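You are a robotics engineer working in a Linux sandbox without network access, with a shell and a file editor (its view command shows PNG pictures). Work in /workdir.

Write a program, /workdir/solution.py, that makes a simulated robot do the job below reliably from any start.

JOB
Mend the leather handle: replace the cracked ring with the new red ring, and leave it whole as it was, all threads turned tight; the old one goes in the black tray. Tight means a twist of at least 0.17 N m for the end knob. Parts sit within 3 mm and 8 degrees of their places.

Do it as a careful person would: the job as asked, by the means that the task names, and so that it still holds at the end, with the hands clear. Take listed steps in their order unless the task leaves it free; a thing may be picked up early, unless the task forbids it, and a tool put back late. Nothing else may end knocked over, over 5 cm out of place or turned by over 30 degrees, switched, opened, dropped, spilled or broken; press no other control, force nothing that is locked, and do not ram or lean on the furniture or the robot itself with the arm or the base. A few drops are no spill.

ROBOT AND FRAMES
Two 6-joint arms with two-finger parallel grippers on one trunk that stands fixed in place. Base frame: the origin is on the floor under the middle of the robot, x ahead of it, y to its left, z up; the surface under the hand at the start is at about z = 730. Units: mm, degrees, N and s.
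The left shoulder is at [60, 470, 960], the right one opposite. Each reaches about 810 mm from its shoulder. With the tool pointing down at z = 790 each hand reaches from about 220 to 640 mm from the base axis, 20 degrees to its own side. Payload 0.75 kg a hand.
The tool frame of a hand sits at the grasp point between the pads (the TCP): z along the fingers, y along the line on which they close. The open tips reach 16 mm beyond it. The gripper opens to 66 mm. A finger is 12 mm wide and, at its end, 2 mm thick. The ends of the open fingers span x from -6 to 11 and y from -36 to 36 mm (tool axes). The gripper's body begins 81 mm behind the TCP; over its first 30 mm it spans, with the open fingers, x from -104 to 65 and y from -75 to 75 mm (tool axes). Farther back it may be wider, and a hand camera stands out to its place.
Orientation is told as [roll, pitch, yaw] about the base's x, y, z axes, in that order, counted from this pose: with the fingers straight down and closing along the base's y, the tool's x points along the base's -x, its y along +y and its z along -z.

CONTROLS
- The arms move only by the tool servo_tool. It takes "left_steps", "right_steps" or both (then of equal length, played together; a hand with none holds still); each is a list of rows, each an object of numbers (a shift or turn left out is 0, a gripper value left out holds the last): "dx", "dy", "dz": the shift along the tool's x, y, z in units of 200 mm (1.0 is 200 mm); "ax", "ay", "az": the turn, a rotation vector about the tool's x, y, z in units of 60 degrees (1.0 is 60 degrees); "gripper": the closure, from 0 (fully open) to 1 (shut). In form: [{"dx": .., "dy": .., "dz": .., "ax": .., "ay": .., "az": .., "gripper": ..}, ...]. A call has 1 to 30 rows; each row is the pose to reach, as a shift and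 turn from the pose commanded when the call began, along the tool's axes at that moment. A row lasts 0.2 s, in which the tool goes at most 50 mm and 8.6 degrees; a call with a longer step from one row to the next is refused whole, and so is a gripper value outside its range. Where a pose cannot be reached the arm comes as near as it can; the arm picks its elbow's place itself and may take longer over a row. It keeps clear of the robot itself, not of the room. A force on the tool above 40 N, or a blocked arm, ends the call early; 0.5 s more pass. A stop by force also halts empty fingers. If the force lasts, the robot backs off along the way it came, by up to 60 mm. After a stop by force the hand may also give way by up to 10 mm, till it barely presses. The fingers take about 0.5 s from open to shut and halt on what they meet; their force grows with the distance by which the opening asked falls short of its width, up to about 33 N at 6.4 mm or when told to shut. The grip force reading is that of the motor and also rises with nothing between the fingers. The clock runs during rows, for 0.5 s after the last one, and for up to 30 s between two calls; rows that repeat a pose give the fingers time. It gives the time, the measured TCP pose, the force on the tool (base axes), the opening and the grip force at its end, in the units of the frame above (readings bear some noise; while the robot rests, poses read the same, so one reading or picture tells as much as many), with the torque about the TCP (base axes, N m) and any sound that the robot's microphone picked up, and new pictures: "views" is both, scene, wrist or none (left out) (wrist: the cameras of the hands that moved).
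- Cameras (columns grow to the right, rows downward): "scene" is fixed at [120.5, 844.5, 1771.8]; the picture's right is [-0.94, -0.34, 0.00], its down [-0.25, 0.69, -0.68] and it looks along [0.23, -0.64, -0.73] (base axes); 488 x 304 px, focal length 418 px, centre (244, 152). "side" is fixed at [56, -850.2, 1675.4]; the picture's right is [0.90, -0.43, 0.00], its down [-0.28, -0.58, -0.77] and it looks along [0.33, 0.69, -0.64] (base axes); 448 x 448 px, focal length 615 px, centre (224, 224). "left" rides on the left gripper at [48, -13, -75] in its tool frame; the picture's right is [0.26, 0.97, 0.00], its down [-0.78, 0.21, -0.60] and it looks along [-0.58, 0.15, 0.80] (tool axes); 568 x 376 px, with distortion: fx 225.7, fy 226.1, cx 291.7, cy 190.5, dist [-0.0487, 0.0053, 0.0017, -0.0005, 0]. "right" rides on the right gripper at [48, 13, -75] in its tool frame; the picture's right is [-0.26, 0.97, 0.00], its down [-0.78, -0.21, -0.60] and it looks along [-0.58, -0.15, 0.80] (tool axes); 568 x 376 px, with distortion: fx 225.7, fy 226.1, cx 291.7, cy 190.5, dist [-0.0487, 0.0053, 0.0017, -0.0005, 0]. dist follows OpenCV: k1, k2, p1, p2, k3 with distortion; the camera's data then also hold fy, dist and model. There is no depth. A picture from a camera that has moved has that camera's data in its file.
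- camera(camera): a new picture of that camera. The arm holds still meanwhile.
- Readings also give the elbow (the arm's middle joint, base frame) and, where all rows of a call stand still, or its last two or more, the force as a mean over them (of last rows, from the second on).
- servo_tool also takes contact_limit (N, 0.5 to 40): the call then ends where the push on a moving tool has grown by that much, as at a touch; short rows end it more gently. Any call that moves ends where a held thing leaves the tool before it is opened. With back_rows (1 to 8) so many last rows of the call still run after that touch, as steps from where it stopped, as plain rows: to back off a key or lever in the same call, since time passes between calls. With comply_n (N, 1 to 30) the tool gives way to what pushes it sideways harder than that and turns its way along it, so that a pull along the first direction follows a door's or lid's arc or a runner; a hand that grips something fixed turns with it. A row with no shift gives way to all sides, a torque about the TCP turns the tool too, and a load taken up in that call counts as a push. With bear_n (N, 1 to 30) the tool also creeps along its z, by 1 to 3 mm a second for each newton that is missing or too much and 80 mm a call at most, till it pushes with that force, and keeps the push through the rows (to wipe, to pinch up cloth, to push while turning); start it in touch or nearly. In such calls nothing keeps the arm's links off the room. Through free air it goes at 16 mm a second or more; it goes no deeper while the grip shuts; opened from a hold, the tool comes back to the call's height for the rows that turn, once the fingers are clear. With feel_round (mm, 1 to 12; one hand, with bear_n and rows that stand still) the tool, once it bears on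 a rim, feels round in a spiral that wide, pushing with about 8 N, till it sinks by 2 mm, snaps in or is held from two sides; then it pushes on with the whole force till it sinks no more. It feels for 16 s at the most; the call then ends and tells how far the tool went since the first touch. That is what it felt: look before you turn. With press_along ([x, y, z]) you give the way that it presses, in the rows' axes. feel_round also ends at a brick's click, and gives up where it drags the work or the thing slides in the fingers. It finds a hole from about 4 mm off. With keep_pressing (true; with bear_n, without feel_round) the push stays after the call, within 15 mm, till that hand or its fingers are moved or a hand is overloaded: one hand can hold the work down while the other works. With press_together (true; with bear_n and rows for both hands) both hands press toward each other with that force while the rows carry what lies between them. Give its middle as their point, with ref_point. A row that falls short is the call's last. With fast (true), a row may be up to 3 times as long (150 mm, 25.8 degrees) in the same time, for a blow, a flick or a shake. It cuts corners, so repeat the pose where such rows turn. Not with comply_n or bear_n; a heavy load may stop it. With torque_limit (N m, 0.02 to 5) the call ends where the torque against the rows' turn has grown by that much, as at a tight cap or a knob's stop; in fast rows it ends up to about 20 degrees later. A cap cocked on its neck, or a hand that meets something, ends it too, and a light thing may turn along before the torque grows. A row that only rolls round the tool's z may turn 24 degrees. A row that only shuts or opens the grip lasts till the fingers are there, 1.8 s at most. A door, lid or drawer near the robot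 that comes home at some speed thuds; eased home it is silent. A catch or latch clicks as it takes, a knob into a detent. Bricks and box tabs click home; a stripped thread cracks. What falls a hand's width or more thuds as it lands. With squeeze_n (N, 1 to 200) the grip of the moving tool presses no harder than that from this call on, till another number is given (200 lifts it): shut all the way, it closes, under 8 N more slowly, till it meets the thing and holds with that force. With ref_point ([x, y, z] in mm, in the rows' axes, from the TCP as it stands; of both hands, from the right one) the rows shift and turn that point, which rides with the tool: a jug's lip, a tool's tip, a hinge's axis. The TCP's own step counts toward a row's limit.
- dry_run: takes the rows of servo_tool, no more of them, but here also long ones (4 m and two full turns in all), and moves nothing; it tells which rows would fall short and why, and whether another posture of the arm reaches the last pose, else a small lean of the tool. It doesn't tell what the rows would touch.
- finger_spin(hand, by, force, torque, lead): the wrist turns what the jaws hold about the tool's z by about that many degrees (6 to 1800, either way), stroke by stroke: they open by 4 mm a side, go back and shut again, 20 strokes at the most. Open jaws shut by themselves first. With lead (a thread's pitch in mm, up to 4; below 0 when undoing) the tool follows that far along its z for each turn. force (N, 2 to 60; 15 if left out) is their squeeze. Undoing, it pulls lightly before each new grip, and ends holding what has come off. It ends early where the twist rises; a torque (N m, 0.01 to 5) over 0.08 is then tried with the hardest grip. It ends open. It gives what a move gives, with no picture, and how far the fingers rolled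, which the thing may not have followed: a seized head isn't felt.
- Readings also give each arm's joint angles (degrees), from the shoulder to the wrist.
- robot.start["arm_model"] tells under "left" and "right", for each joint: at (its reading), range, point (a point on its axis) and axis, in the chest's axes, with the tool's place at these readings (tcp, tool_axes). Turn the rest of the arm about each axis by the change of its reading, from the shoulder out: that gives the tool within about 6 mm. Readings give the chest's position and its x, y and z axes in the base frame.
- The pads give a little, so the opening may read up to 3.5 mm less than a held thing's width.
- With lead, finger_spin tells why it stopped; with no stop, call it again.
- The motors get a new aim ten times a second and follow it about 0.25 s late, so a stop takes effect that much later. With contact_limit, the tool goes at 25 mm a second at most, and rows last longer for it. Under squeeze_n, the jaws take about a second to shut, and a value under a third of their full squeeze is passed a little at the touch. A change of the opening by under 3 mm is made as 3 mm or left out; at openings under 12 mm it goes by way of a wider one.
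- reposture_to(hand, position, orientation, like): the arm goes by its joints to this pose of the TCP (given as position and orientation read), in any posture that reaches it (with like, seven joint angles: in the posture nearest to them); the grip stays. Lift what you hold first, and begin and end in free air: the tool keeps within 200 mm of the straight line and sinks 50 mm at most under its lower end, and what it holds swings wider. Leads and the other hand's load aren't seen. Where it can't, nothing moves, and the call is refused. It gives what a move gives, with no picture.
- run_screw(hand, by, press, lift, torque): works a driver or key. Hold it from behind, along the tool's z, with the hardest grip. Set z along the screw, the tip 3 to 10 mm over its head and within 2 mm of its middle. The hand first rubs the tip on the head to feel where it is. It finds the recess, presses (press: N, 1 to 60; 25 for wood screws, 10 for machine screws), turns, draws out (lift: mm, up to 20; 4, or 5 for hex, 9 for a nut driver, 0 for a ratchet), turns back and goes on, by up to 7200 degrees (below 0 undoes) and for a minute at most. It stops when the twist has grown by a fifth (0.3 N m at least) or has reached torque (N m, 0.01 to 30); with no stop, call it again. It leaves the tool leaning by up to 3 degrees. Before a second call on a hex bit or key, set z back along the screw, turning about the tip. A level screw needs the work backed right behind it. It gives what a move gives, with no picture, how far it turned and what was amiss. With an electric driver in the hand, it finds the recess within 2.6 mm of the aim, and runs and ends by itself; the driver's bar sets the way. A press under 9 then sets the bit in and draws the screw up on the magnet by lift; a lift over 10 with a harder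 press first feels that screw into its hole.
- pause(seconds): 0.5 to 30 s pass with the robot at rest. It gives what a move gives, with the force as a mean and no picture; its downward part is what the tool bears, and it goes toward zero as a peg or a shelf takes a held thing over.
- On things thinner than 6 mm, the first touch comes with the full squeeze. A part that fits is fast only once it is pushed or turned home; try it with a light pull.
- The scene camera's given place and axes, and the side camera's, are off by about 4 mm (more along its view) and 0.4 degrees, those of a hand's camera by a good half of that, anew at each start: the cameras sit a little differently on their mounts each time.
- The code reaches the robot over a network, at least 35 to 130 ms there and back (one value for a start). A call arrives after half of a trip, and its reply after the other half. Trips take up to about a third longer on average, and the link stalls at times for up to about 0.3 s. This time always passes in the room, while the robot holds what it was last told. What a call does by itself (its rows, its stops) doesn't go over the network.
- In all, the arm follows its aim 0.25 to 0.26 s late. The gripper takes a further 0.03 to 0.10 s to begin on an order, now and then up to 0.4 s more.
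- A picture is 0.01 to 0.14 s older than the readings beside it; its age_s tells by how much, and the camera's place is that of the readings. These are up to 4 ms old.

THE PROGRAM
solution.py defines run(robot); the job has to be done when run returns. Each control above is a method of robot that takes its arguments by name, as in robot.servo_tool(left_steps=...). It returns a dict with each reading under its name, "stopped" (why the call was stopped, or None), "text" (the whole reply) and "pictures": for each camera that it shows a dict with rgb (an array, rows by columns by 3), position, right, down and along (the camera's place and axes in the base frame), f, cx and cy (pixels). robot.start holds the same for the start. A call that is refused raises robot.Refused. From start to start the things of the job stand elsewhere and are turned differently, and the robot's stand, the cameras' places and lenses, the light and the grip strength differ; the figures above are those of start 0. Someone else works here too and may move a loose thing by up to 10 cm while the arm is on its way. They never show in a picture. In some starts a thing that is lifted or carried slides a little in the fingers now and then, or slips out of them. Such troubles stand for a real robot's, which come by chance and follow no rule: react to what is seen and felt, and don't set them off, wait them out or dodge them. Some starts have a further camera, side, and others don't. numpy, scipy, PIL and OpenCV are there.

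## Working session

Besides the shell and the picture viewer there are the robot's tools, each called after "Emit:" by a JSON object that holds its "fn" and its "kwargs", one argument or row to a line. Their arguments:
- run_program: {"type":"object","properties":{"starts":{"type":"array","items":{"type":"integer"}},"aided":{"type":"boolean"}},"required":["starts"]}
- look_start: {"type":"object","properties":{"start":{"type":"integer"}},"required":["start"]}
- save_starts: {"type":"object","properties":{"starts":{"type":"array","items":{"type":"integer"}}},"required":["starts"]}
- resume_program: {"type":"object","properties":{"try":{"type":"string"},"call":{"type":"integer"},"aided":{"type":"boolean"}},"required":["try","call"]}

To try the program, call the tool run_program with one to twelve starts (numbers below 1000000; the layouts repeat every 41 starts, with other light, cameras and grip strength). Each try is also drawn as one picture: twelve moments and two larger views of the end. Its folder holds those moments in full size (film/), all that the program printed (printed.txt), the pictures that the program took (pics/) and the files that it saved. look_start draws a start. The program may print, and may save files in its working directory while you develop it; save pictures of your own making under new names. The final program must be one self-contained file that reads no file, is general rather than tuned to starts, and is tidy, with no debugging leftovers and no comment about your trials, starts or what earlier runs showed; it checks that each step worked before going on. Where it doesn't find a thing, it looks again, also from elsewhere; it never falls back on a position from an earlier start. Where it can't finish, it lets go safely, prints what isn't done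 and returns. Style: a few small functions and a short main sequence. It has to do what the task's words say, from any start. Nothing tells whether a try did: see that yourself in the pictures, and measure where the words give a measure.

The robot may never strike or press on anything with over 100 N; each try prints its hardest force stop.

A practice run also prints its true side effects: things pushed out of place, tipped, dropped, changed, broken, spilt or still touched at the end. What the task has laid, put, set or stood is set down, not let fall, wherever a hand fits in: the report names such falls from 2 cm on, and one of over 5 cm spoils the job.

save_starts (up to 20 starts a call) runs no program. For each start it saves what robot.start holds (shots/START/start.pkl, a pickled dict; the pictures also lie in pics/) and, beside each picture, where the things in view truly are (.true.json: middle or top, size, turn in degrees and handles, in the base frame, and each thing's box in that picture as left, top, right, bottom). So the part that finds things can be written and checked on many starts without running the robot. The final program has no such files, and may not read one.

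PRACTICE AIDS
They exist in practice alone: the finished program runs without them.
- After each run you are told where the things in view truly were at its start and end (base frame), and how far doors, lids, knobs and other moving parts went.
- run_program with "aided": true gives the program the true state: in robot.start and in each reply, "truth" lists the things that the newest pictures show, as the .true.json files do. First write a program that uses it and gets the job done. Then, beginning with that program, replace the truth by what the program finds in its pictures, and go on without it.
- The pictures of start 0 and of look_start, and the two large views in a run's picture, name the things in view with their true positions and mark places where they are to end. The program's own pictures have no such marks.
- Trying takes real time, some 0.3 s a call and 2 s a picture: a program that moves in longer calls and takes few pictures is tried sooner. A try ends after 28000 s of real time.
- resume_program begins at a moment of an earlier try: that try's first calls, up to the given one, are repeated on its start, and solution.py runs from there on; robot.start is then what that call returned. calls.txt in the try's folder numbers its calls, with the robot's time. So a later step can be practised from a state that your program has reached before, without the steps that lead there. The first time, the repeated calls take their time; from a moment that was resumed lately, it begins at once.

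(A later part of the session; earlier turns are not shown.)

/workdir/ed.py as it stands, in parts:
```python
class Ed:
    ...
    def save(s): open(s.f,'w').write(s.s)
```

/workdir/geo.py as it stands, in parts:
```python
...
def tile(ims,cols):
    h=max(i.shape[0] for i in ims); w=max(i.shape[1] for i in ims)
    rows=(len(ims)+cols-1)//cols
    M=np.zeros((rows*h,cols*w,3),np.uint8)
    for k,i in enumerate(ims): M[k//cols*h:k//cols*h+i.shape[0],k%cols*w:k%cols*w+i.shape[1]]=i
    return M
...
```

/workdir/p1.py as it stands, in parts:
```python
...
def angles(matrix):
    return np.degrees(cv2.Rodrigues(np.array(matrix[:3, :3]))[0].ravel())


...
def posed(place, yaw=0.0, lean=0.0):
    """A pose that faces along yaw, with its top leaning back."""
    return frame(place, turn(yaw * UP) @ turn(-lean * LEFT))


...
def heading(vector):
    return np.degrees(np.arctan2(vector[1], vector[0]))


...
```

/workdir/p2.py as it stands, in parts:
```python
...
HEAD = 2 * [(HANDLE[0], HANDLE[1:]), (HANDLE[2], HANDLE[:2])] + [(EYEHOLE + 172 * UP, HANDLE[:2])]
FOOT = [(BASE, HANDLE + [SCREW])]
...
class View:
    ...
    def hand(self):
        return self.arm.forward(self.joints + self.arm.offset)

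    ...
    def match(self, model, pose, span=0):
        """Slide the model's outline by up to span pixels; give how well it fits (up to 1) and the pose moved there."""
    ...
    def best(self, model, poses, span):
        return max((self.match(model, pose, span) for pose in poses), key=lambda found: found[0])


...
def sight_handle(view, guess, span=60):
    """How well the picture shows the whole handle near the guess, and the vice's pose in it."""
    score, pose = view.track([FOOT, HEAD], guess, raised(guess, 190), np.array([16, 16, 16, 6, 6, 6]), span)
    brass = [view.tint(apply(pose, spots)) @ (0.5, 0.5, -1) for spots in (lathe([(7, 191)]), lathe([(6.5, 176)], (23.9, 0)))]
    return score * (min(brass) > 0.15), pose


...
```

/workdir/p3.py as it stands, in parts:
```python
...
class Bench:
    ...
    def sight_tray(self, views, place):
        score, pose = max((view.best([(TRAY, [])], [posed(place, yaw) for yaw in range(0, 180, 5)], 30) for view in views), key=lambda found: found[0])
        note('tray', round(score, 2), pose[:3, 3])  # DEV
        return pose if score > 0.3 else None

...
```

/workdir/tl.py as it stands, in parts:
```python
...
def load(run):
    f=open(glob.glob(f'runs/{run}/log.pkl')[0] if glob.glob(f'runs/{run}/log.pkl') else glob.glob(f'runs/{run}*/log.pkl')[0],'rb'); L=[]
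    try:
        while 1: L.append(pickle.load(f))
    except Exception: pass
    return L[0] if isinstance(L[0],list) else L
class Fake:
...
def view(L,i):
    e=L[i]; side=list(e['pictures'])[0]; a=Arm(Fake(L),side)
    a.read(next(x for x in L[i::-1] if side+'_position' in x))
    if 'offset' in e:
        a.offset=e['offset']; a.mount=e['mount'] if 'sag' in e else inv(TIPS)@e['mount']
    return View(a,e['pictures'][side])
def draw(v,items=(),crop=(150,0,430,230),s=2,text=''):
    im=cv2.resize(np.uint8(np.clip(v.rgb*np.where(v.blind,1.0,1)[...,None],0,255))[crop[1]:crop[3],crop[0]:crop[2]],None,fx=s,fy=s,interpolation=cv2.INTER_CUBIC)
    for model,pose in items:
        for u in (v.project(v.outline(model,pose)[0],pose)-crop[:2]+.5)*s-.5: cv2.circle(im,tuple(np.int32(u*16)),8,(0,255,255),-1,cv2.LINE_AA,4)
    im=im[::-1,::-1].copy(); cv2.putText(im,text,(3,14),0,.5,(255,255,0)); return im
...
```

Emit:
{"fn": "run_program", "kwargs": {
  "starts": [43,44,46,47,49,51,53,57,58,60],
  "aided": true
}}

```text
start 43: the program ran to its end; ended at 127 s after 64 calls; force stops 0; side effects: none; picture: runs/013_start43/film.png
truly, at the start (base frame, mm): handle vice middle [505.0, 116.0, 825.0], turned -101.0 degrees; brown ring middle [504.0, 116.0, 801.0], turned -101.0 degrees; cream ring middle [504.0, 116.0, 815.0], turned -101.0 degrees; red ring middle [469.0, 394.0, 741.0], turned -100.0 degrees; cream ring middle [504.0, 116.0, 843.0], turned -101.0 degrees; green ring middle [504.0, 116.0, 857.0], turned -101.0 degrees; cream ring middle [504.0, 116.0, 871.0], turned -101.0 degrees; brown ring middle [504.0, 116.0, 885.0], turned -101.0 degrees; ferrule middle [504.0, 116.0, 897.0], turned -101.0 degrees; strap lug middle [502.0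, 106.0, 906.0], turned -101.0 degrees; end knob middle [504.0, 116.0, 921.0], turned -101.0 degrees; cracked ring middle [504.0, 116.0, 829.0], turned -101.0 degrees; black tray top [468.0, -189.0, 734.0], turned -90.0 degrees; spares tray middle [469.0, 394.0, 737.0], turned -100.0 degrees; black tray middle [468.0, -189.0, 737.0], turned -90.0 degrees
truly, at the end (base frame, mm): handle vice middle [505.0, 116.0, 825.0], turned -101.0 degrees; brown ring middle [504.0, 116.0, 801.0], turned -101.0 degrees; cream ring middle [504.0, 116.0, 815.0], turned -101.0 degrees; red ring middle [469.0, 393.0, 741.0], turned -100.0 degrees; cream ring middle [504.0, 116.0, 843.0], turned -101.0 degrees; green ring middle [504.0, 116.0, 857.0], turned -101.0 degrees; cream ring middle [504.0, 116.0, 871.0], turned -101.0 degrees; brown ring middle [504.0, 116.0, 885.0], turned -101.0 degrees; ferrule middle [504.0, 116.0, 897.0], turned -101.0 degrees; strap lug middle [502.0, 106.0, 906.0], turned -101.0 degrees; end knob middle [504.0, 116.0, 921.0], turned -101.0 degrees; cracked ring middle [504.0, 116.0, 829.0], turned -101.0 degrees; black tray top [468.0, -189.0, 734.0], turned -90.0 degrees

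start 44: the program ran to its end; ended at 330 s after 191 calls; force stops 0; side effects: none; picture: runs/013_start44/film.png
truly, at the start (base frame, mm): handle vice middle [400.0, 218.0, 825.0], turned -108.0 degrees; brown ring middle [399.0, 218.0, 801.0], turned -108.0 degrees; cream ring middle [399.0, 218.0, 815.0], turned -108.0 degrees; red ring middle [309.0, 498.0, 741.0], turned -92.0 degrees; cream ring middle [399.0, 218.0, 843.0], turned -108.0 degrees; green ring middle [399.0, 218.0, 857.0], turned -108.0 degrees; cream ring middle [399.0, 218.0, 871.0], turned -108.0 degrees; brown ring middle [399.0, 218.0, 885.0], turned -108.0 degrees; ferrule middle [399.0, 218.0, 897.0], turned -108.0 degrees; strap lug middle [396.0, 208.0, 906.0], turned -108.0 degrees; end knob middle [399.0, 218.0, 921.0], turned -108.0 degrees; cracked ring middle [399.0, 218.0, 829.0], turned -108.0 degrees; black tray top [372.0, -81.0, 734.0], turned -92.0 degrees; black tray middle [372.0, -81.0, 737.0], turned -92.0 degrees; spares tray middle [309.0, 498.0, 737.0], turned -92.0 degrees
truly, at the end (base frame, mm): handle vice middle [400.0, 218.0, 825.0], turned -108.0 degrees; brown ring middle [399.0, 218.0, 801.0], turned -108.0 degrees; cream ring middle [399.0, 218.0, 815.0], turned -108.0 degrees; red ring middle [309.0, 498.0, 741.0], turned -92.0 degrees; cream ring middle [399.0, 218.0, 843.0], turned -108.0 degrees; green ring middle [399.0, 218.0, 857.0], turned -108.0 degrees; cream ring middle [399.0, 218.0, 871.0], turned -108.0 degrees; brown ring middle [399.0, 218.0, 885.0], turned -108.0 degrees; ferrule middle [399.0, 218.0, 897.0], turned -108.0 degrees; strap lug middle [396.0, 208.0, 906.0], turned -108.0 degrees; end knob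 middle [399.0, 218.0, 921.0], turned -108.0 degrees; cracked ring middle [399.0, 218.0, 829.0], turned -108.0 degrees; black tray top [372.0, -81.0, 734.0], turned -92.0 degrees; black tray middle [372.0, -81.0, 737.0], turned -92.0 degrees; spares tray middle [309.0, 498.0, 737.0], turned -92.0 degrees; leaflet middle [695.0, 142.0, 863.0], turned -91.0 degrees
[31] trouble survey [] the handle is out of reach
[64] trouble survey [] the handle is out of reach
[96] trouble survey [] the handle is out of reach
[127] trouble survey [] the handle is out of reach
[159] trouble survey [] the handle is out of reach
[191] trouble survey [] the handle is out of reach
Traceback (most recent call last):
  File "solution.py", line 1166, in run
    try: _main(Spy(robot))
         ~~~~~^^^^^^^^^^^^
  File "solution.py", line 1126, in main
    attempt(bench, Bench.survey)
    ~~~~~~~^^^^^^^^^^^^^^^^^^^^^
  File "solution.py", line 1100, in attempt
    return step(bench, *parts)
  File "solution.py", line 587, in survey
    self.calibrate(arm, [(90, 310, 0), (50, 280, 35), (40, 250, 0)], 0.02)
    ~~~~~~~~~~~~~~^^^^^^^^^^^^^^^^^^^^^^^^^^^^^^^^^^^^^^^^^^^^^^^^^^^^^^^^
  File "solution.py", line 624, in calibrate
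    view = self.face_handle(arm, *stand)
  File "solution.py", line 606, in face_handle
    raise Trouble("the handle is out of reach")
<run_path>.Trouble: the handle is out of reach

start 46: the program ran to its end; ended at 122 s after 60 calls; force stops 0; side effects: none; picture: runs/013_start46/film.png
truly, at the start (base frame, mm): handle vice middle [432.0, 18.0, 825.0], turned -87.0 degrees; brown ring middle [431.0, 18.0, 801.0], turned -87.0 degrees; cream ring middle [431.0, 18.0, 815.0], turned -87.0 degrees; red ring middle [373.0, 303.0, 741.0], turned -66.0 degrees; cream ring middle [431.0, 18.0, 843.0], turned -87.0 degrees; green ring middle [431.0, 18.0, 857.0], turned -87.0 degrees; cream ring middle [431.0, 18.0, 871.0], turned -87.0 degrees; brown ring middle [431.0, 18.0, 885.0], turned -87.0 degrees; ferrule middle [431.0, 18.0, 897.0], turned -87.0 degrees; strap lug middle [431.0, 8.0, 906.0], turned -87.0 degrees; end knob middle [431.0, 18.0, 921.0], turned -87.0 degrees; cracked ring middle [431.0, 18.0, 829.0], turned -87.0 degrees; black tray top [437.0, -288.0, 734.0], turned -77.0 degrees; black tray middle [437.0, -288.0, 737.0], turned -77.0 degrees; spares tray middle [373.0, 303.0, 737.0], turned -66.0 degrees; leaflet middle [717.0, -97.0, 863.0], turned -84.0 degrees
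truly, at the end (base frame, mm): handle vice middle [432.0, 18.0, 825.0], turned -87.0 degrees; brown ring middle [431.0, 18.0, 801.0], turned -87.0 degrees; cream ring middle [431.0, 18.0, 815.0], turned -87.0 degrees; red ring middle [374.0, 303.0, 741.0], turned -66.0 degrees; cream ring middle [431.0, 18.0, 843.0], turned -87.0 degrees; green ring middle [431.0, 18.0, 857.0], turned -87.0 degrees; cream ring middle [431.0, 18.0, 871.0], turned -87.0 degrees; brown ring middle [431.0, 18.0, 885.0], turned -87.0 degrees; ferrule middle [431.0, 18.0, 897.0], turned -87.0 degrees; strap lug middle [431.0, 8.0, 906.0], turned -87.0 degrees; end knob middle [431.0, 18.0, 921.0], turned -87.0 degrees; cracked ring middle [431.0, 18.0, 829.0], turned -87.0 degrees; black tray top [437.0, -288.0, 734.0], turned -77.0 degrees; spares tray middle [373.0, 303.0, 737.0], turned -66.0 degrees; black tray middle [437.0, -288.0, 737.0], turned -77.0 degrees

start 47: the program ran to its end; ended at 336 s after 187 calls; force stops 0; side effects: none; picture: runs/013_start47/film.png
truly, at the start (base frame, mm): handle vice middle [388.0, 224.0, 825.0], turned -90.0 degrees; brown ring middle [387.0, 224.0, 801.0], turned -90.0 degrees; cream ring middle [387.0, 224.0, 815.0], turned -90.0 degrees; red ring middle [312.0, 486.0, 741.0], turned -81.0 degrees; cream ring middle [387.0, 224.0, 843.0], turned -90.0 degrees; green ring middle [387.0, 224.0, 857.0], turned -90.0 degrees; cream ring middle [387.0, 224.0, 871.0], turned -90.0 degrees; brown ring middle [387.0, 224.0, 885.0], turned -90.0 degrees; ferrule middle [387.0, 224.0, 897.0], turned -90.0 degrees; strap lug middle [387.0, 213.0, 906.0], turned -90.0 degrees; end knob middle [387.0, 224.0, 921.0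], turned -90.0 degrees; cracked ring middle [387.0, 224.0, 829.0], turned -90.0 degrees; black tray top [401.0, -98.0, 734.0], turned -77.0 degrees; spares tray middle [312.0, 486.0, 737.0], turned -81.0 degrees
truly, at the end (base frame, mm): handle vice middle [388.0, 224.0, 825.0], turned -90.0 degrees; brown ring middle [387.0, 224.0, 801.0], turned -90.0 degrees; cream ring middle [387.0, 224.0, 815.0], turned -90.0 degrees; red ring middle [312.0, 486.0, 741.0], turned -81.0 degrees; cream ring middle [387.0, 224.0, 843.0], turned -90.0 degrees; green ring middle [387.0, 224.0, 857.0], turned -90.0 degrees; cream ring middle [387.0, 224.0, 871.0], turned -90.0 degrees; brown ring middle [387.0, 224.0, 885.0], turned -90.0 degrees; ferrule middle [387.0, 224.0, 897.0], turned -90.0 degrees; strap lug middle [387.0, 213.0, 906.0], turned -90.0 degrees; end knob middle [387.0, 224.0, 921.0], turned -90.0 degrees; cracked ring middle [387.0, 224.0, 829.0], turned -90.0 degrees; black tray top [401.0, -98.0, 734.0], turned -77.0 degrees; black tray middle [401.0, -98.0, 737.0], turned -77.0 degrees; spares tray middle [312.0, 486.0, 737.0], turned -81.0 degrees
[30] trouble survey [] the handle is out of reach
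[61] trouble survey [] the handle is out of reach
[92] trouble survey [] the handle is out of reach
[124] trouble survey [] the handle is out of reach
[156] trouble survey [] the handle is out of reach
[187] trouble survey [] the handle is out of reach
Traceback (most recent call last):
  File "solution.py", line 1166, in run
    try: _main(Spy(robot))
         ~~~~~^^^^^^^^^^^^
  File "solution.py", line 1126, in main
    attempt(bench, Bench.survey)
    ~~~~~~~^^^^^^^^^^^^^^^^^^^^^
  File "solution.py", line 1100, in attempt
    return step(bench, *parts)
  File "solution.py", line 587, in survey
    self.calibrate(arm, [(90, 310, 0), (50, 280, 35), (40, 250, 0)], 0.02)
    ~~~~~~~~~~~~~~^^^^^^^^^^^^^^^^^^^^^^^^^^^^^^^^^^^^^^^^^^^^^^^^^^^^^^^^
  File "solution.py", line 624, in calibrate
    view = self.face_handle(arm, *stand)
  File "solution.py", line 606, in face_handle
    raise Trouble("the handle is out of reach")
<run_path>.Trouble: the handle is out of reach

start 49: the program ran to its end; ended at 335 s after 186 calls; force stops 0; side effects: none; picture: runs/013_start49/film.png
truly, at the start (base frame, mm): handle vice middle [456.0, 115.0, 825.0], turned -101.0 degrees; brown ring middle [455.0, 115.0, 801.0], turned -101.0 degrees; cream ring middle [455.0, 115.0, 815.0], turned -101.0 degrees; red ring middle [362.0, 410.0, 741.0], turned -84.0 degrees; cream ring middle [455.0, 115.0, 843.0], turned -101.0 degrees; green ring middle [455.0, 115.0, 857.0], turned -101.0 degrees; cream ring middle [455.0, 115.0, 871.0], turned -101.0 degrees; brown ring middle [455.0, 115.0, 885.0], turned -101.0 degrees; ferrule middle [455.0, 115.0, 897.0], turned -101.0 degrees; strap lug middle [453.0, 104.0, 906.0], turned -101.0 degrees; end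 knob middle [455.0, 115.0, 921.0], turned -101.0 degrees; cracked ring middle [455.0, 115.0, 829.0], turned -101.0 degrees; black tray top [415.0, -183.0, 734.0], turned -91.0 degrees; black tray middle [415.0, -183.0, 737.0], turned -91.0 degrees; spares tray middle [362.0, 410.0, 737.0], turned -84.0 degrees
truly, at the end (base frame, mm): handle vice middle [456.0, 115.0, 825.0], turned -101.0 degrees; brown ring middle [455.0, 115.0, 801.0], turned -101.0 degrees; cream ring middle [455.0, 115.0, 815.0], turned -101.0 degrees; red ring middle [362.0, 410.0, 741.0], turned -84.0 degrees; cream ring middle [455.0, 115.0, 843.0], turned -101.0 degrees; green ring middle [455.0, 115.0, 857.0], turned -101.0 degrees; cream ring middle [455.0, 115.0, 871.0], turned -101.0 degrees; brown ring middle [455.0, 115.0, 885.0], turned -101.0 degrees; ferrule middle [455.0, 115.0, 897.0], turned -101.0 degrees; strap lug middle [453.0, 104.0, 906.0], turned -101.0 degrees; end knob middle [455.0, 115.0, 921.0], turned -101.0 degrees; cracked ring middle [455.0, 115.0, 829.0], turned -101.0 degrees; black tray top [415.0, -183.0, 734.0], turned -91.0 degrees; black tray middle [415.0, -183.0, 737.0], turned -91.0 degrees; leaflet middle [723.0, 103.0, 863.0], turned -89.0 degrees; spares tray middle [362.0, 410.0, 737.0], turned -84.0 degrees
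[30] trouble survey [] the handle is out of reach
[61] trouble survey [] the handle is out of reach
[92] trouble survey [] the handle is out of reach
[124] trouble survey [] the handle is out of reach
[155] trouble survey [] the handle is out of reach
[186] trouble survey [] the handle is out of reach
Traceback (most recent call last):
  File "solution.py", line 1166, in run
    try: _main(Spy(robot))
         ~~~~~^^^^^^^^^^^^
  File "solution.py", line 1126, in main
    attempt(bench, Bench.survey)
    ~~~~~~~^^^^^^^^^^^^^^^^^^^^^
  File "solution.py", line 1100, in attempt
    return step(bench, *parts)
  File "solution.py", line 587, in survey
    self.calibrate(arm, [(90, 310, 0), (50, 280, 35), (40, 250, 0)], 0.02)
    ~~~~~~~~~~~~~~^^^^^^^^^^^^^^^^^^^^^^^^^^^^^^^^^^^^^^^^^^^^^^^^^^^^^^^^
  File "solution.py", line 624, in calibrate
    view = self.face_handle(arm, *stand)
  File "solution.py", line 606, in face_handle
    raise Trouble("the handle is out of reach")
<run_path>.Trouble: the handle is out of reach

start 51: the program ran to its end; ended at 309 s after 171 calls; force stops 0; side effects: none; picture: runs/013_start51/film.png
truly, at the start (base frame, mm): handle vice middle [385.0, 9.0, 825.0], turned -87.0 degrees; brown ring middle [384.0, 9.0, 801.0], turned -87.0 degrees; cream ring middle [384.0, 9.0, 815.0], turned -87.0 degrees; red ring middle [354.0, 296.0, 741.0], turned -67.0 degrees; cream ring middle [384.0, 9.0, 843.0], turned -87.0 degrees; green ring middle [384.0, 9.0, 857.0], turned -87.0 degrees; cream ring middle [384.0, 9.0, 871.0], turned -87.0 degrees; brown ring middle [384.0, 9.0, 885.0], turned -87.0 degrees; ferrule middle [384.0, 9.0, 897.0], turned -87.0 degrees; strap lug middle [384.0, -2.0, 906.0], turned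 -87.0 degrees; end knob middle [384.0, 9.0, 921.0], turned -87.0 degrees; cracked ring middle [384.0, 9.0, 829.0], turned -87.0 degrees; black tray top [376.0, -293.0, 734.0], turned -85.0 degrees; spares tray middle [354.0, 296.0, 737.0], turned -67.0 degrees; black tray middle [376.0, -293.0, 737.0], turned -85.0 degrees
truly, at the end (base frame, mm): handle vice middle [385.0, 9.0, 825.0], turned -87.0 degrees; brown ring middle [384.0, 9.0, 801.0], turned -87.0 degrees; cream ring middle [384.0, 9.0, 815.0], turned -87.0 degrees; red ring middle [354.0, 296.0, 741.0], turned -67.0 degrees; cream ring middle [384.0, 9.0, 843.0], turned -87.0 degrees; green ring middle [384.0, 9.0, 857.0], turned -87.0 degrees; cream ring middle [384.0, 9.0, 871.0], turned -87.0 degrees; brown ring middle [384.0, 9.0, 885.0], turned -87.0 degrees; ferrule middle [384.0, 9.0, 897.0], turned -87.0 degrees; strap lug middle [384.0, -2.0, 906.0], turned -87.0 degrees; end knob middle [384.0, 9.0, 921.0], turned -87.0 degrees; cracked ring middle [384.0, 9.0, 829.0], turned -87.0 degrees; black tray top [376.0, -293.0, 734.0], turned -85.0 degrees; spares tray middle [354.0, 296.0, 737.0], turned -67.0 degrees; leaflet middle [669.0, -26.0, 863.0], turned -92.0 degrees; black tray middle [376.0, -293.0, 737.0], turned -85.0 degrees
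[30] trouble survey [] the handle is out of reach
[60] trouble survey [] the handle is out of reach
[90] trouble survey [] the handle is out of reach
[120] trouble survey [] the handle is out of reach
[150] trouble survey [] the handle is out of reach
[171] trouble survey [] the handle is not seen clearly
Traceback (most recent call last):
  File "solution.py", line 1166, in run
    try: _main(Spy(robot))
         ~~~~~^^^^^^^^^^^^
  File "solution.py", line 1126, in main
    attempt(bench, Bench.survey)
    ~~~~~~~^^^^^^^^^^^^^^^^^^^^^
  File "solution.py", line 1100, in attempt
    return step(bench, *parts)
  File "solution.py", line 585, in survey
    self.calibrate(arm, [(30, 245, 0), (10, 218, 50), (0, 218, 0), (10, 218, -50), (55, 215, 0), (55, 165, 0)], 30)
    ~~~~~~~~~~~~~~^^^^^^^^^^^^^^^^^^^^^^^^^^^^^^^^^^^^^^^^^^^^^^^^^^^^^^^^^^^^^^^^^^^^^^^^^^^^^^^^^^^^^^^^^^^^^^^^^
  File "solution.py", line 632, in calibrate
    raise Trouble("the handle is not seen clearly")
<run_path>.Trouble: the handle is not seen clearly

start 53: the program ran to its end; ended at 123 s after 59 calls; force stops 0; side effects: none; picture: runs/013_start53/film.png
truly, at the start (base frame, mm): handle vice middle [491.0, 78.0, 825.0], turned -92.0 degrees; brown ring middle [490.0, 78.0, 801.0], turned -92.0 degrees; cream ring middle [490.0, 78.0, 815.0], turned -92.0 degrees; red ring middle [480.0, 333.0, 741.0], turned -82.0 degrees; cream ring middle [490.0, 78.0, 843.0], turned -92.0 degrees; green ring middle [490.0, 78.0, 857.0], turned -92.0 degrees; cream ring middle [490.0, 78.0, 871.0], turned -92.0 degrees; brown ring middle [490.0, 78.0, 885.0], turned -92.0 degrees; ferrule middle [490.0, 78.0, 897.0], turned -92.0 degrees; strap lug middle [489.0, 68.0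, 906.0], turned -92.0 degrees; end knob middle [490.0, 78.0, 921.0], turned -92.0 degrees; cracked ring middle [490.0, 78.0, 829.0], turned -92.0 degrees; black tray top [476.0, -240.0, 734.0], turned -97.0 degrees; spares tray middle [480.0, 333.0, 737.0], turned -82.0 degrees; black tray middle [476.0, -240.0, 737.0], turned -97.0 degrees
truly, at the end (base frame, mm): handle vice middle [491.0, 78.0, 825.0], turned -92.0 degrees; brown ring middle [490.0, 78.0, 801.0], turned -92.0 degrees; cream ring middle [490.0, 78.0, 815.0], turned -92.0 degrees; red ring middle [480.0, 332.0, 741.0], turned -82.0 degrees; cream ring middle [490.0, 78.0, 843.0], turned -92.0 degrees; green ring middle [490.0, 78.0, 857.0], turned -92.0 degrees; cream ring middle [490.0, 78.0, 871.0], turned -92.0 degrees; brown ring middle [490.0, 78.0, 885.0], turned -92.0 degrees; ferrule middle [490.0, 78.0, 897.0], turned -92.0 degrees; strap lug middle [489.0, 68.0, 906.0], turned -92.0 degrees; end knob middle [490.0, 78.0, 921.0], turned -92.0 degrees; cracked ring middle [490.0, 78.0, 829.0], turned -92.0 degrees; black tray top [476.0, -240.0, 734.0], turned -97.0 degrees

start 57: the program ran to its end; ended at 123 s after 59 calls; force stops 0; side effects: none; picture: runs/013_start57/film.png
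truly, at the start (base frame, mm): handle vice middle [491.0, 126.0, 825.0], turned -95.0 degrees; brown ring middle [490.0, 126.0, 801.0], turned -95.0 degrees; cream ring middle [490.0, 126.0, 815.0], turned -95.0 degrees; red ring middle [484.0, 396.0, 741.0], turned -109.0 degrees; cream ring middle [490.0, 126.0, 843.0], turned -95.0 degrees; green ring middle [490.0, 126.0, 857.0], turned -95.0 degrees; cream ring middle [490.0, 126.0, 871.0], turned -95.0 degrees; brown ring middle [490.0, 126.0, 885.0], turned -95.0 degrees; ferrule middle [490.0, 126.0, 897.0], turned -95.0 degrees; strap lug middle [489.0, 115.0, 906.0], turned -95.0 degrees; end knob middle [490.0, 126.0, 921.0], turned -95.0 degrees; cracked ring middle [490.0, 126.0, 829.0], turned -95.0 degrees; black tray top [476.0, -191.0, 734.0], turned -99.0 degrees; black tray middle [476.0, -191.0, 737.0], turned -99.0 degrees
truly, at the end (base frame, mm): handle vice middle [491.0, 126.0, 825.0], turned -95.0 degrees; brown ring middle [490.0, 126.0, 801.0], turned -95.0 degrees; cream ring middle [490.0, 126.0, 815.0], turned -95.0 degrees; red ring middle [485.0, 396.0, 741.0], turned -109.0 degrees; cream ring middle [490.0, 126.0, 843.0], turned -95.0 degrees; green ring middle [490.0, 126.0, 857.0], turned -95.0 degrees; cream ring middle [490.0, 126.0, 871.0], turned -95.0 degrees; brown ring middle [490.0, 126.0, 885.0], turned -95.0 degrees; ferrule middle [490.0, 126.0, 897.0], turned -95.0 degrees; strap lug middle [489.0, 115.0, 906.0], turned -95.0 degrees; end knob middle [490.0, 126.0, 921.0], turned -95.0 degrees; cracked ring middle [490.0, 126.0, 829.0], turned -95.0 degrees; black tray top [476.0, -191.0, 734.0], turned -99.0 degrees

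start 58: the program ran to its end; ended at 128 s after 62 calls; force stops 0; side effects: none; picture: runs/013_start58/film.png
truly, at the start (base frame, mm): handle vice middle [533.0, 174.0, 825.0], turned -90.0 degrees; brown ring middle [532.0, 174.0, 801.0], turned -90.0 degrees; cream ring middle [532.0, 174.0, 815.0], turned -90.0 degrees; red ring middle [512.0, 431.0, 741.0], turned -88.0 degrees; cream ring middle [532.0, 174.0, 843.0], turned -90.0 degrees; green ring middle [532.0, 174.0, 857.0], turned -90.0 degrees; cream ring middle [532.0, 174.0, 871.0], turned -90.0 degrees; brown ring middle [532.0, 174.0, 885.0], turned -90.0 degrees; ferrule middle [532.0, 174.0, 897.0], turned -90.0 degrees; strap lug middle [531.0, 164.0, 906.0], turned -90.0 degrees; end knob middle [532.0, 174.0, 921.0], turned -90.0 degrees; cracked ring middle [532.0, 174.0, 829.0], turned -90.0 degrees; black tray top [518.0, -130.0, 734.0], turned -88.0 degrees; black tray middle [518.0, -130.0, 737.0], turned -88.0 degrees
truly, at the end (base frame, mm): handle vice middle [533.0, 174.0, 825.0], turned -90.0 degrees; brown ring middle [532.0, 174.0, 801.0], turned -90.0 degrees; cream ring middle [532.0, 174.0, 815.0], turned -90.0 degrees; red ring middle [512.0, 431.0, 741.0], turned -88.0 degrees; cream ring middle [532.0, 174.0, 843.0], turned -90.0 degrees; green ring middle [532.0, 174.0, 857.0], turned -90.0 degrees; cream ring middle [532.0, 174.0, 871.0], turned -90.0 degrees; brown ring middle [532.0, 174.0, 885.0], turned -90.0 degrees; ferrule middle [532.0, 174.0, 897.0], turned -90.0 degrees; strap lug middle [531.0, 164.0, 906.0], turned -90.0 degrees; end knob middle [532.0, 174.0, 921.0], turned -90.0 degrees; cracked ring middle [532.0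, 174.0, 829.0], turned -90.0 degrees; black tray top [520.0, -127.0, 734.0], turned -87.0 degrees

start 60: the program ran to its end; ended at 345 s after 192 calls; force stops 0; side effects: none; picture: runs/013_start60/film.png
truly, at the start (base frame, mm): handle vice middle [520.0, 221.0, 825.0], turned -94.0 degrees; brown ring middle [519.0, 221.0, 801.0], turned -94.0 degrees; cream ring middle [519.0, 221.0, 815.0], turned -94.0 degrees; red ring middle [459.0, 493.0, 741.0], turned -115.0 degrees; cream ring middle [519.0, 221.0, 843.0], turned -94.0 degrees; green ring middle [519.0, 221.0, 857.0], turned -94.0 degrees; cream ring middle [519.0, 221.0, 871.0], turned -94.0 degrees; brown ring middle [519.0, 221.0, 885.0], turned -94.0 degrees; ferrule middle [519.0, 221.0, 897.0], turned -94.0 degrees; strap lug middle [519.0, 210.0, 906.0], turned -94.0 degrees; end knob middle [519.0, 221.0, 921.0], turned -94.0 degrees; cracked ring middle [519.0, 221.0, 829.0], turned -94.0 degrees; black tray top [535.0, -95.0, 734.0], turned -98.0 degrees; black tray middle [535.0, -95.0, 737.0], turned -98.0 degrees
truly, at the end (base frame, mm): handle vice middle [520.0, 221.0, 825.0], turned -94.0 degrees; brown ring middle [519.0, 221.0, 801.0], turned -94.0 degrees; cream ring middle [519.0, 221.0, 815.0], turned -94.0 degrees; red ring middle [459.0, 493.0, 741.0], turned -115.0 degrees; cream ring middle [519.0, 221.0, 843.0], turned -94.0 degrees; green ring middle [519.0, 221.0, 857.0], turned -94.0 degrees; cream ring middle [519.0, 221.0, 871.0], turned -94.0 degrees; brown ring middle [519.0, 221.0, 885.0], turned -94.0 degrees; ferrule middle [519.0, 221.0, 897.0], turned -94.0 degrees; strap lug middle [519.0, 210.0, 906.0], turned -94.0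 degrees; end knob middle [519.0, 221.0, 921.0], turned -94.0 degrees; cracked ring middle [519.0, 221.0, 829.0], turned -94.0 degrees; black tray top [535.0, -95.0, 734.0], turned -98.0 degrees; black tray middle [535.0, -95.0, 737.0], turned -98.0 degrees; spares tray middle [459.0, 493.0, 737.0], turned -115.0 degrees
[33] trouble survey [] the handle is out of reach
[65] trouble survey [] the handle is out of reach
[97] trouble survey [] the handle is out of reach
[129] trouble survey [] the handle is out of reach
[160] trouble survey [] the handle is out of reach
[192] trouble survey [] the handle is out of reach
Traceback (most recent call last):
  File "solution.py", line 1166, in run
    try: _main(Spy(robot))
         ~~~~~^^^^^^^^^^^^
  File "solution.py", line 1126, in main
    attempt(bench, Bench.survey)
    ~~~~~~~^^^^^^^^^^^^^^^^^^^^^
  File "solution.py", line 1100, in attempt
    return step(bench, *parts)
  File "solution.py", line 587, in survey
    self.calibrate(arm, [(90, 310, 0), (50, 280, 35), (40, 250, 0)], 0.02)
    ~~~~~~~~~~~~~~^^^^^^^^^^^^^^^^^^^^^^^^^^^^^^^^^^^^^^^^^^^^^^^^^^^^^^^^
  File "solution.py", line 624, in calibrate
    view = self.face_handle(arm, *stand)
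  File "solution.py", line 606, in face_handle
    raise Trouble("the handle is out of reach")
<run_path>.Trouble: the handle is out of reach
```

```bash
cd /workdir; for s in 43 44 46 47 49 51 53 57 58 60; do echo "== $s" $(grep -E "vice|sight" runs/013_start$s/notes.txt | awk '{printf "%s ", ($2=="vice"? "| V" $6 : substr($3,1,1) $4)}'); grep -E "offsets|survey \[ *[0-9]|bin|clasp" runs/013_start$s/notes.txt | head -n 7 | sed 's/\[\[.*//; s/array//g' | tr '\n' ' '| cut -c1-520; echo; done; grep -E "offsets|sight" runs/013_start51/notes.txt | tail -n 7
```

```text
== 43 | V0.78 l0.81 l0.82 l0.84 l0.78 l0.83 l0.79 r0.6 r0.69 r0.59
[21] offsets [-0.  -0.1  0.6 -2.7  0.6 -0.3] 1.8  [35] offsets [ 0.6  1.3 -2.   1.6 -1.8  2. ] 1.4  [35] survey [504.2 128.3 730. ] -101.13722933317901 [(([452., 398., 734.]), 0), (([460.5, 392.2, 730. ]), 80), (([ 466.7, -173.2,  730. ]), 95)] 20 62 [44] clasp knob 21.6 [-2.8 -0.9 -4.8] [55] clasp red ring 24.8 [-3.7 -0.1 -6.6] [60] bin True [62] bin True 

== 44 | V0.68 l0.78 l0.73 l0.76 l0.82 l0.76 l0.72 r0.57 | V0.85 l0.78 l0.74 l0.77 l0.82 l0.76 l0.69 r0.57 | V0.71 l0.76 l0.75 l0.78 l0.83 l0.76 l0.73 r0.85 | V0.77 l0.77 l0.67 l0.76 l0.84 l0.78 l0.72 r0.31 | V0.81 l0.77 l0.73 l0.77 l0.82 l0.75 l0.68 r0.58 | V0.79 l0.8 l0.72 l0.64 l0.82 l0.75 l0.71 r0.39
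[21] offsets [ 0.   0.5 -0.3 -3.6  1.7  1.1] 2.4  [53] offsets [ 0.   0.5 -0.3 -3.6  1.7  1. ] 2.4  [86] offsets [ 0.   0.3 -0.1 -3.6  1.7  1.4] 2.4  [118] offsets [ 0.   0.4 -0.2 -3.6  1.6  1.1] 2.4  [149] offsets [ 0.   0.5 -0.3 -3.5  1.9  1.1] 2.4  [181] offsets [ 0.   0.6 -0.5 -3.6  1.9  1. ] 2.4  

== 46 | V0.82 l0.83 l0.69 l0.41 l0.68 l0.73 l0.68 r0.0 r0.41 r0.65
[21] offsets [ 0.   0.5 -0.8 -2.2 -1.6 -0.5] 1.5  [34] offsets [ 0.3  1.9 -3.2 -1.5 -0.7  0.2] 2.1  [34] survey [443.7  23.6 730. ] -86.24632944609873 [(([382., 306., 734.]), 0), (([374.9, 302.8, 730. ]), 115), (([ 437.2, -277.7,  730. ]), 105)] 25 50 [42] clasp knob 21.1 [-3.2 -0.  -4.9] [52] clasp red ring 23.8 [-3.8 -0.5 -7.7] [56] bin True [58] bin True 

== 47 | V0.86 l0.8 l0.78 l0.8 l0.83 l0.81 l0.79 r0.74 | V0.88 l0.77 l0.76 l0.81 l0.87 l0.81 l0.79 r0.76 | V0.81 l0.82 l0.8 l0.82 l0.87 l0.84 l0.78 r0.76 | V0.88 l0.82 l0.8 l0.79 l0.86 l0.8 l0.78 r0.75 | V0.84 l0.82 l0.78 l0.81 l0.86 l0.82 l0.77 r0.75 | V0.85 l0.81 l0.79 l0.81 l0.85 l0.81 l0.78 r0.77
[21] offsets [-0.   0.6 -0.7  2.4 -0.8  0.9] 1.6  [52] offsets [-0.   0.5 -0.7  2.4 -0.8  0.8] 1.6  [83] offsets [-0.   0.4 -0.5  2.3 -0.9  1. ] 1.6  [114] offsets [-0.   0.5 -0.6  2.4 -0.8  0.9] 1.6  [146] offsets [-0.   0.6 -0.8  2.4 -0.8  1.1] 1.6  [178] offsets [-0.   0.5 -0.6  2.4 -0.8  0.8] 1.6  

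== 49 | V0.93 l0.82 l0.81 l0.83 l0.82 l0.84 l0.86 r0.51 | V0.93 l0.84 l0.81 l0.79 l0.82 l0.81 l0.84 r0.45 | V0.93 l0.84 l0.76 l0.82 l0.82 l0.83 l0.85 r0.38 | V0.92 l0.83 l0.82 l0.81 l0.87 l0.83 l0.85 r0.43 | V0.91 l0.82 l0.79 l0.82 l0.87 l0.84 l0.83 r0.42 | V0.91 l0.83 l0.83 l0.81 l0.87 l0.84 l0.83 r0.4
[21] offsets [-0.  -0.2  0.3 -0.4 -0.3 -0.4] 0.6  [52] offsets [-0.   0.1 -0.1 -0.5 -0.1 -0.6] 0.8  [83] offsets [-0.   0.  -0.  -0.5 -0.1 -0.7] 0.7  [115] offsets [-0.  -0.1  0.1 -0.5 -0.2 -0.5] 0.5  [146] offsets [-0.   0.1 -0.2 -0.5 -0.1 -0.5] 0.6  [177] offsets [-0.  -0.1  0.2 -0.5 -0.3 -0.3] 0.7  

== 51 | V0.76 l0.76 l0.85 l0.53 l0.7 l0.75 l0.67 r0.61 | V0.86 l0.77 l0.85 l0.55 l0.84 l0.78 l0.7 r0.73 | V0.85 l0.77 l0.84 l0.48 l0.7 l0.75 l0.68 r0.78 | V0.85 l0.76 l0.84 l0.52 l0.82 l0.75 l0.69 r0.77 | V0.84 l0.76 l0.84 l0.53 l0.83 l0.76 l0.71 r0.65 | V0.8 l0.41 l0.0 l0.0 l0.0 l0.0 l0.0
[21] offsets [-0.   0.4 -0.4 -1.2 -0.6 -3.2] 2.2  [51] offsets [-0.   0.2 -0.2 -1.3 -0.7 -3.3] 2.2  [81] offsets [-0.   0.1 -0.  -1.3 -0.7 -3.2] 2.2  [111] offsets [-0.   0.3 -0.3 -1.3 -0.6 -3.4] 2.2  [141] offsets [-0.   0.2 -0.  -1.3 -0.7 -3.1] 2.1  [171] offsets [-0.2  0.7 -0.5  2.3 -1.9  0.2] 1.6  

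== 53 | V0.85 l0.83 l0.63 l0.59 l0.51 l0.84 l0.73 r0.41 r0.47 r0.75
[21] offsets [-0.   0.6 -1.5  4.1 -2.3  0.7] 2.7  [34] offsets [ 0.2 -0.7  1.1 -3.6 -0.2 -3.5] 2.4  [34] survey [495.1  64.8 730. ] -93.96654582722542 [(([492., 312., 734.]), 0), (([480.1, 319.7, 730. ]), 95), (([ 472.8, -257.5,  730. ]), 80)] 25 50 [42] clasp knob 21.9 [-2.5 -0.4 -3.5] [50] clasp red ring 23.8 [-3.   1.2 -7.7] [55] bin True [57] bin True 

== 57 | V0.78 l0.75 l0.79 l0.82 l0.81 l0.78 l0.73 r0.75 r0.71 r0.72
[21] offsets [ 0.   0.6 -0.9 -3.2 -0.2  0.3] 2.1  [34] offsets [-1.1  1.5 -2.3  3.2 -0.6  0.7] 2.1  [34] survey [498.7 136.8 730. ] -94.61556755167776 [(([488., 400., 734.]), 0), (([488.6, 408.2, 730. ]), 70), (([ 476.8, -172.3,  730. ]), 80)] 14 70 [41] clasp knob 21.8 [-1.4 -0.  -3.8] [50] clasp red ring 24.4 [-3.3 -0.7 -7.9] [55] bin False [57] bin True 

== 58 | V0.76 l0.79 l0.82 l0.83 l0.78 l0.79 l0.74 r0.56 r0.0 r0.66
[21] offsets [-0.   0.4 -0.5 -1.5  3.8  1.2] 2.5  [35] offsets [ 1.7 -3.3  2.5 -2.2  3.  -0.3] 2.2  [35] survey [519.9 180.7 730. ] -91.34623247581034 [(([486., 424., 734.]), 0), (([484.1, 421.5, 730. ]), 90), (([ 507.7, -152.2,  730. ]), 90)] 8 90 [42] clasp knob 21.8 [-1.1 -1.4 -2.9] [52] clasp red ring 24.8 [-0.2 -0.4 -7.6] [57] bin True [59] bin False 

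== 60 | V0.82 l0.81 l0.77 l0.77 l0.86 l0.82 l0.76 r0.79 | V0.89 l0.76 l0.76 l0.82 l0.84 l0.84 l0.75 r0.81 | V0.77 l0.83 l0.77 l0.79 l0.85 l0.86 l0.81 r0.82 | V0.87 l0.8 l0.75 l0.81 l0.85 l0.84 l0.75 r0.84 | V0.81 l0.78 l0.73 l0.78 l0.86 l0.82 l0.77 r0.73 | V0.82 l0.8 l0.79 l0.79 l0.8 l0.84 l0.78 r0.79
[23] offsets [ 0.   0.4 -0.5 -3.3  1.2  1.7] 2.2  [55] offsets [ 0.   0.5 -0.6 -3.3  1.3  1.7] 2.2  [87] offsets [ 0.   0.4 -0.4 -3.3  1.2  2.2] 2.2  [119] offsets [ 0.   0.4 -0.5 -3.3  1.2  1.9] 2.2  [151] offsets [ 0.   0.6 -0.8 -3.3  1.4  1.7] 2.2  [182] offsets [ 0.   0.5 -0.6 -3.3  1.2  1.8] 2.2  

[161] sight left 0.41 [-7.9 -1.1 -0.9] [ 1.3 -0.4  0.5]
[163] sight left 0.0 [ 4.7 11.8 -4.5] [-3.9  1.6 -1. ]
[165] sight left 0.0 [-0.6 -5.6 -7.9] [ 1.   0.2 -0.5]
[167] sight left 0.0 [ 6.5 12.5 -3. ] [-2.5  2.1  0.2]
[169] sight left 0.0 [ 8.3 16.  -1.9] [-2.8  1.1 -0.2]
[171] sight left 0.0 [10.  18.5 -2.2] [-2.9  1.   0.3]
[171] offsets [-0.2  0.7 -0.5  2.3 -1.9  0.2] 1.6 [[-0.1, -0.4, 0.2]]
```

```bash
cd /workdir && grep -E "vice" runs/013_start51/notes.txt | tail -n 2; cat > t6.py <<'EOF'
from tl import *
import tl; tl.note=print
ims=[]
L=load('013_start51')
for i in (159,):
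    v=view(L,i); place=L[i]['vice'][:3,3]
    s0, pose = v.best(FOOT, [posed(place, yaw) for yaw in range(0, 180, 4)], 45)
    r=[sight_handle(v, pose @ posed(0, yaw), 25) for yaw in (0, 180)]
    print(s0,heading(pose[:3,0]),[x[0] for x in r]); s,p=max(r,key=lambda f:f[0]); print(p[:3,3],angles(p))
    ims.append(draw(v,[(FOOT+HEAD,p)],(170,0,400,200),2,f'{i} {s:.2f}'))
for run,k in (('51',35),('46',2),('53',3),('46',6),('58',7),('49',20)):
    L=load('013_start'+run); i=[i for i,e in enumerate(L) if e['where'].startswith('look<face_handle<calibrate')][k]
    v=view(L,i); vice=L[i]['vice']
    s,p=sight_handle(v,v.match(FOOT,vice,40)[1],20)
    ims.append(draw(v,[(FOOT+HEAD,p)],(170,0,400,200),2,f'{run} {i} {s:.2f} {v.match(FOOT,p)[0]:.2f} {v.match(HEAD,p)[0]:.2f}'))
for run,i in (('57',55),('58',59)):
    L=load('013_start'+run); v=view(L,i); ims.append(draw(v,[],(54,0,514,376),1,f'{run} {i}')); print(Bench(Fake(L)).sight_tray([v],v.hand[:3,3]*(1,1,0)+(50,30,730)))
save('v/a.png',tile(ims,3))
EOF
rm -f v/a.png; python3 t6.py; grep tray runs/013_start57/notes.txt runs/013_start58/notes.txt
```

```text
[129] vice [406.  50. 730.] 0.84 [396.7  10.9 728.7]
[159] vice [406.  50. 730.] 0.8 [395.8  11.7 730.8]
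0.6015680549400193 92.0 [np.float64(0.8026901988174628), np.float64(0.5373393160601457)]
[395.8  11.7 730.8] [ 0.6 -4.  95.6]
tray 0.69 [ 483.4 -182.2  730. ]
[[   0.2   -1.     0.   483.4]
 [   1.     0.2    0.  -182.2]
 [   0.     0.     1.   730. ]
 [   0.     0.     0.     1. ]]
tray 0.79 [ 494.9 -130.9  730. ]
[[   0.    -1.     0.   494.9]
 [   1.     0.     0.  -130.9]
 [   0.     0.     1.   730. ]
 [   0.     0.     0.     1. ]]
runs/013_start57/notes.txt:[34] tray 0.77 [488.6 408.2 730. ]
runs/013_start57/notes.txt:[34] tray 0.97 [ 476.8 -172.3  730. ]
runs/013_start57/notes.txt:[55] tray 0.83 [ 494.1 -185.   730. ]
runs/013_start57/notes.txt:[55] tray 0.44 [782.   44.1 730. ]
runs/013_start57/notes.txt:[55] tray 0.33 [ 732. -461.  730.]
runs/013_start57/notes.txt:[57] tray 0.82 [ 485.9 -184.6  730. ]
runs/013_start58/notes.txt:[35] tray 0.73 [484.1 421.5 730. ]
runs/013_start58/notes.txt:[35] tray 0.47 [ 524.5 -537.9  730. ]
runs/013_start58/notes.txt:[35] tray 0.97 [ 507.7 -152.2  730. ]
runs/013_start58/notes.txt:[57] tray 0.84 [ 498.5 -135.4  730. ]
runs/013_start58/notes.txt:[59] tray 0.38 [502.3 -97.8 730. ]
runs/013_start58/notes.txt:[59] tray 0.45 [667.5 102.1 730. ]
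runs/013_start58/notes.txt:[59] tray 0.72 [ 498.6 -134.   730. ]
```

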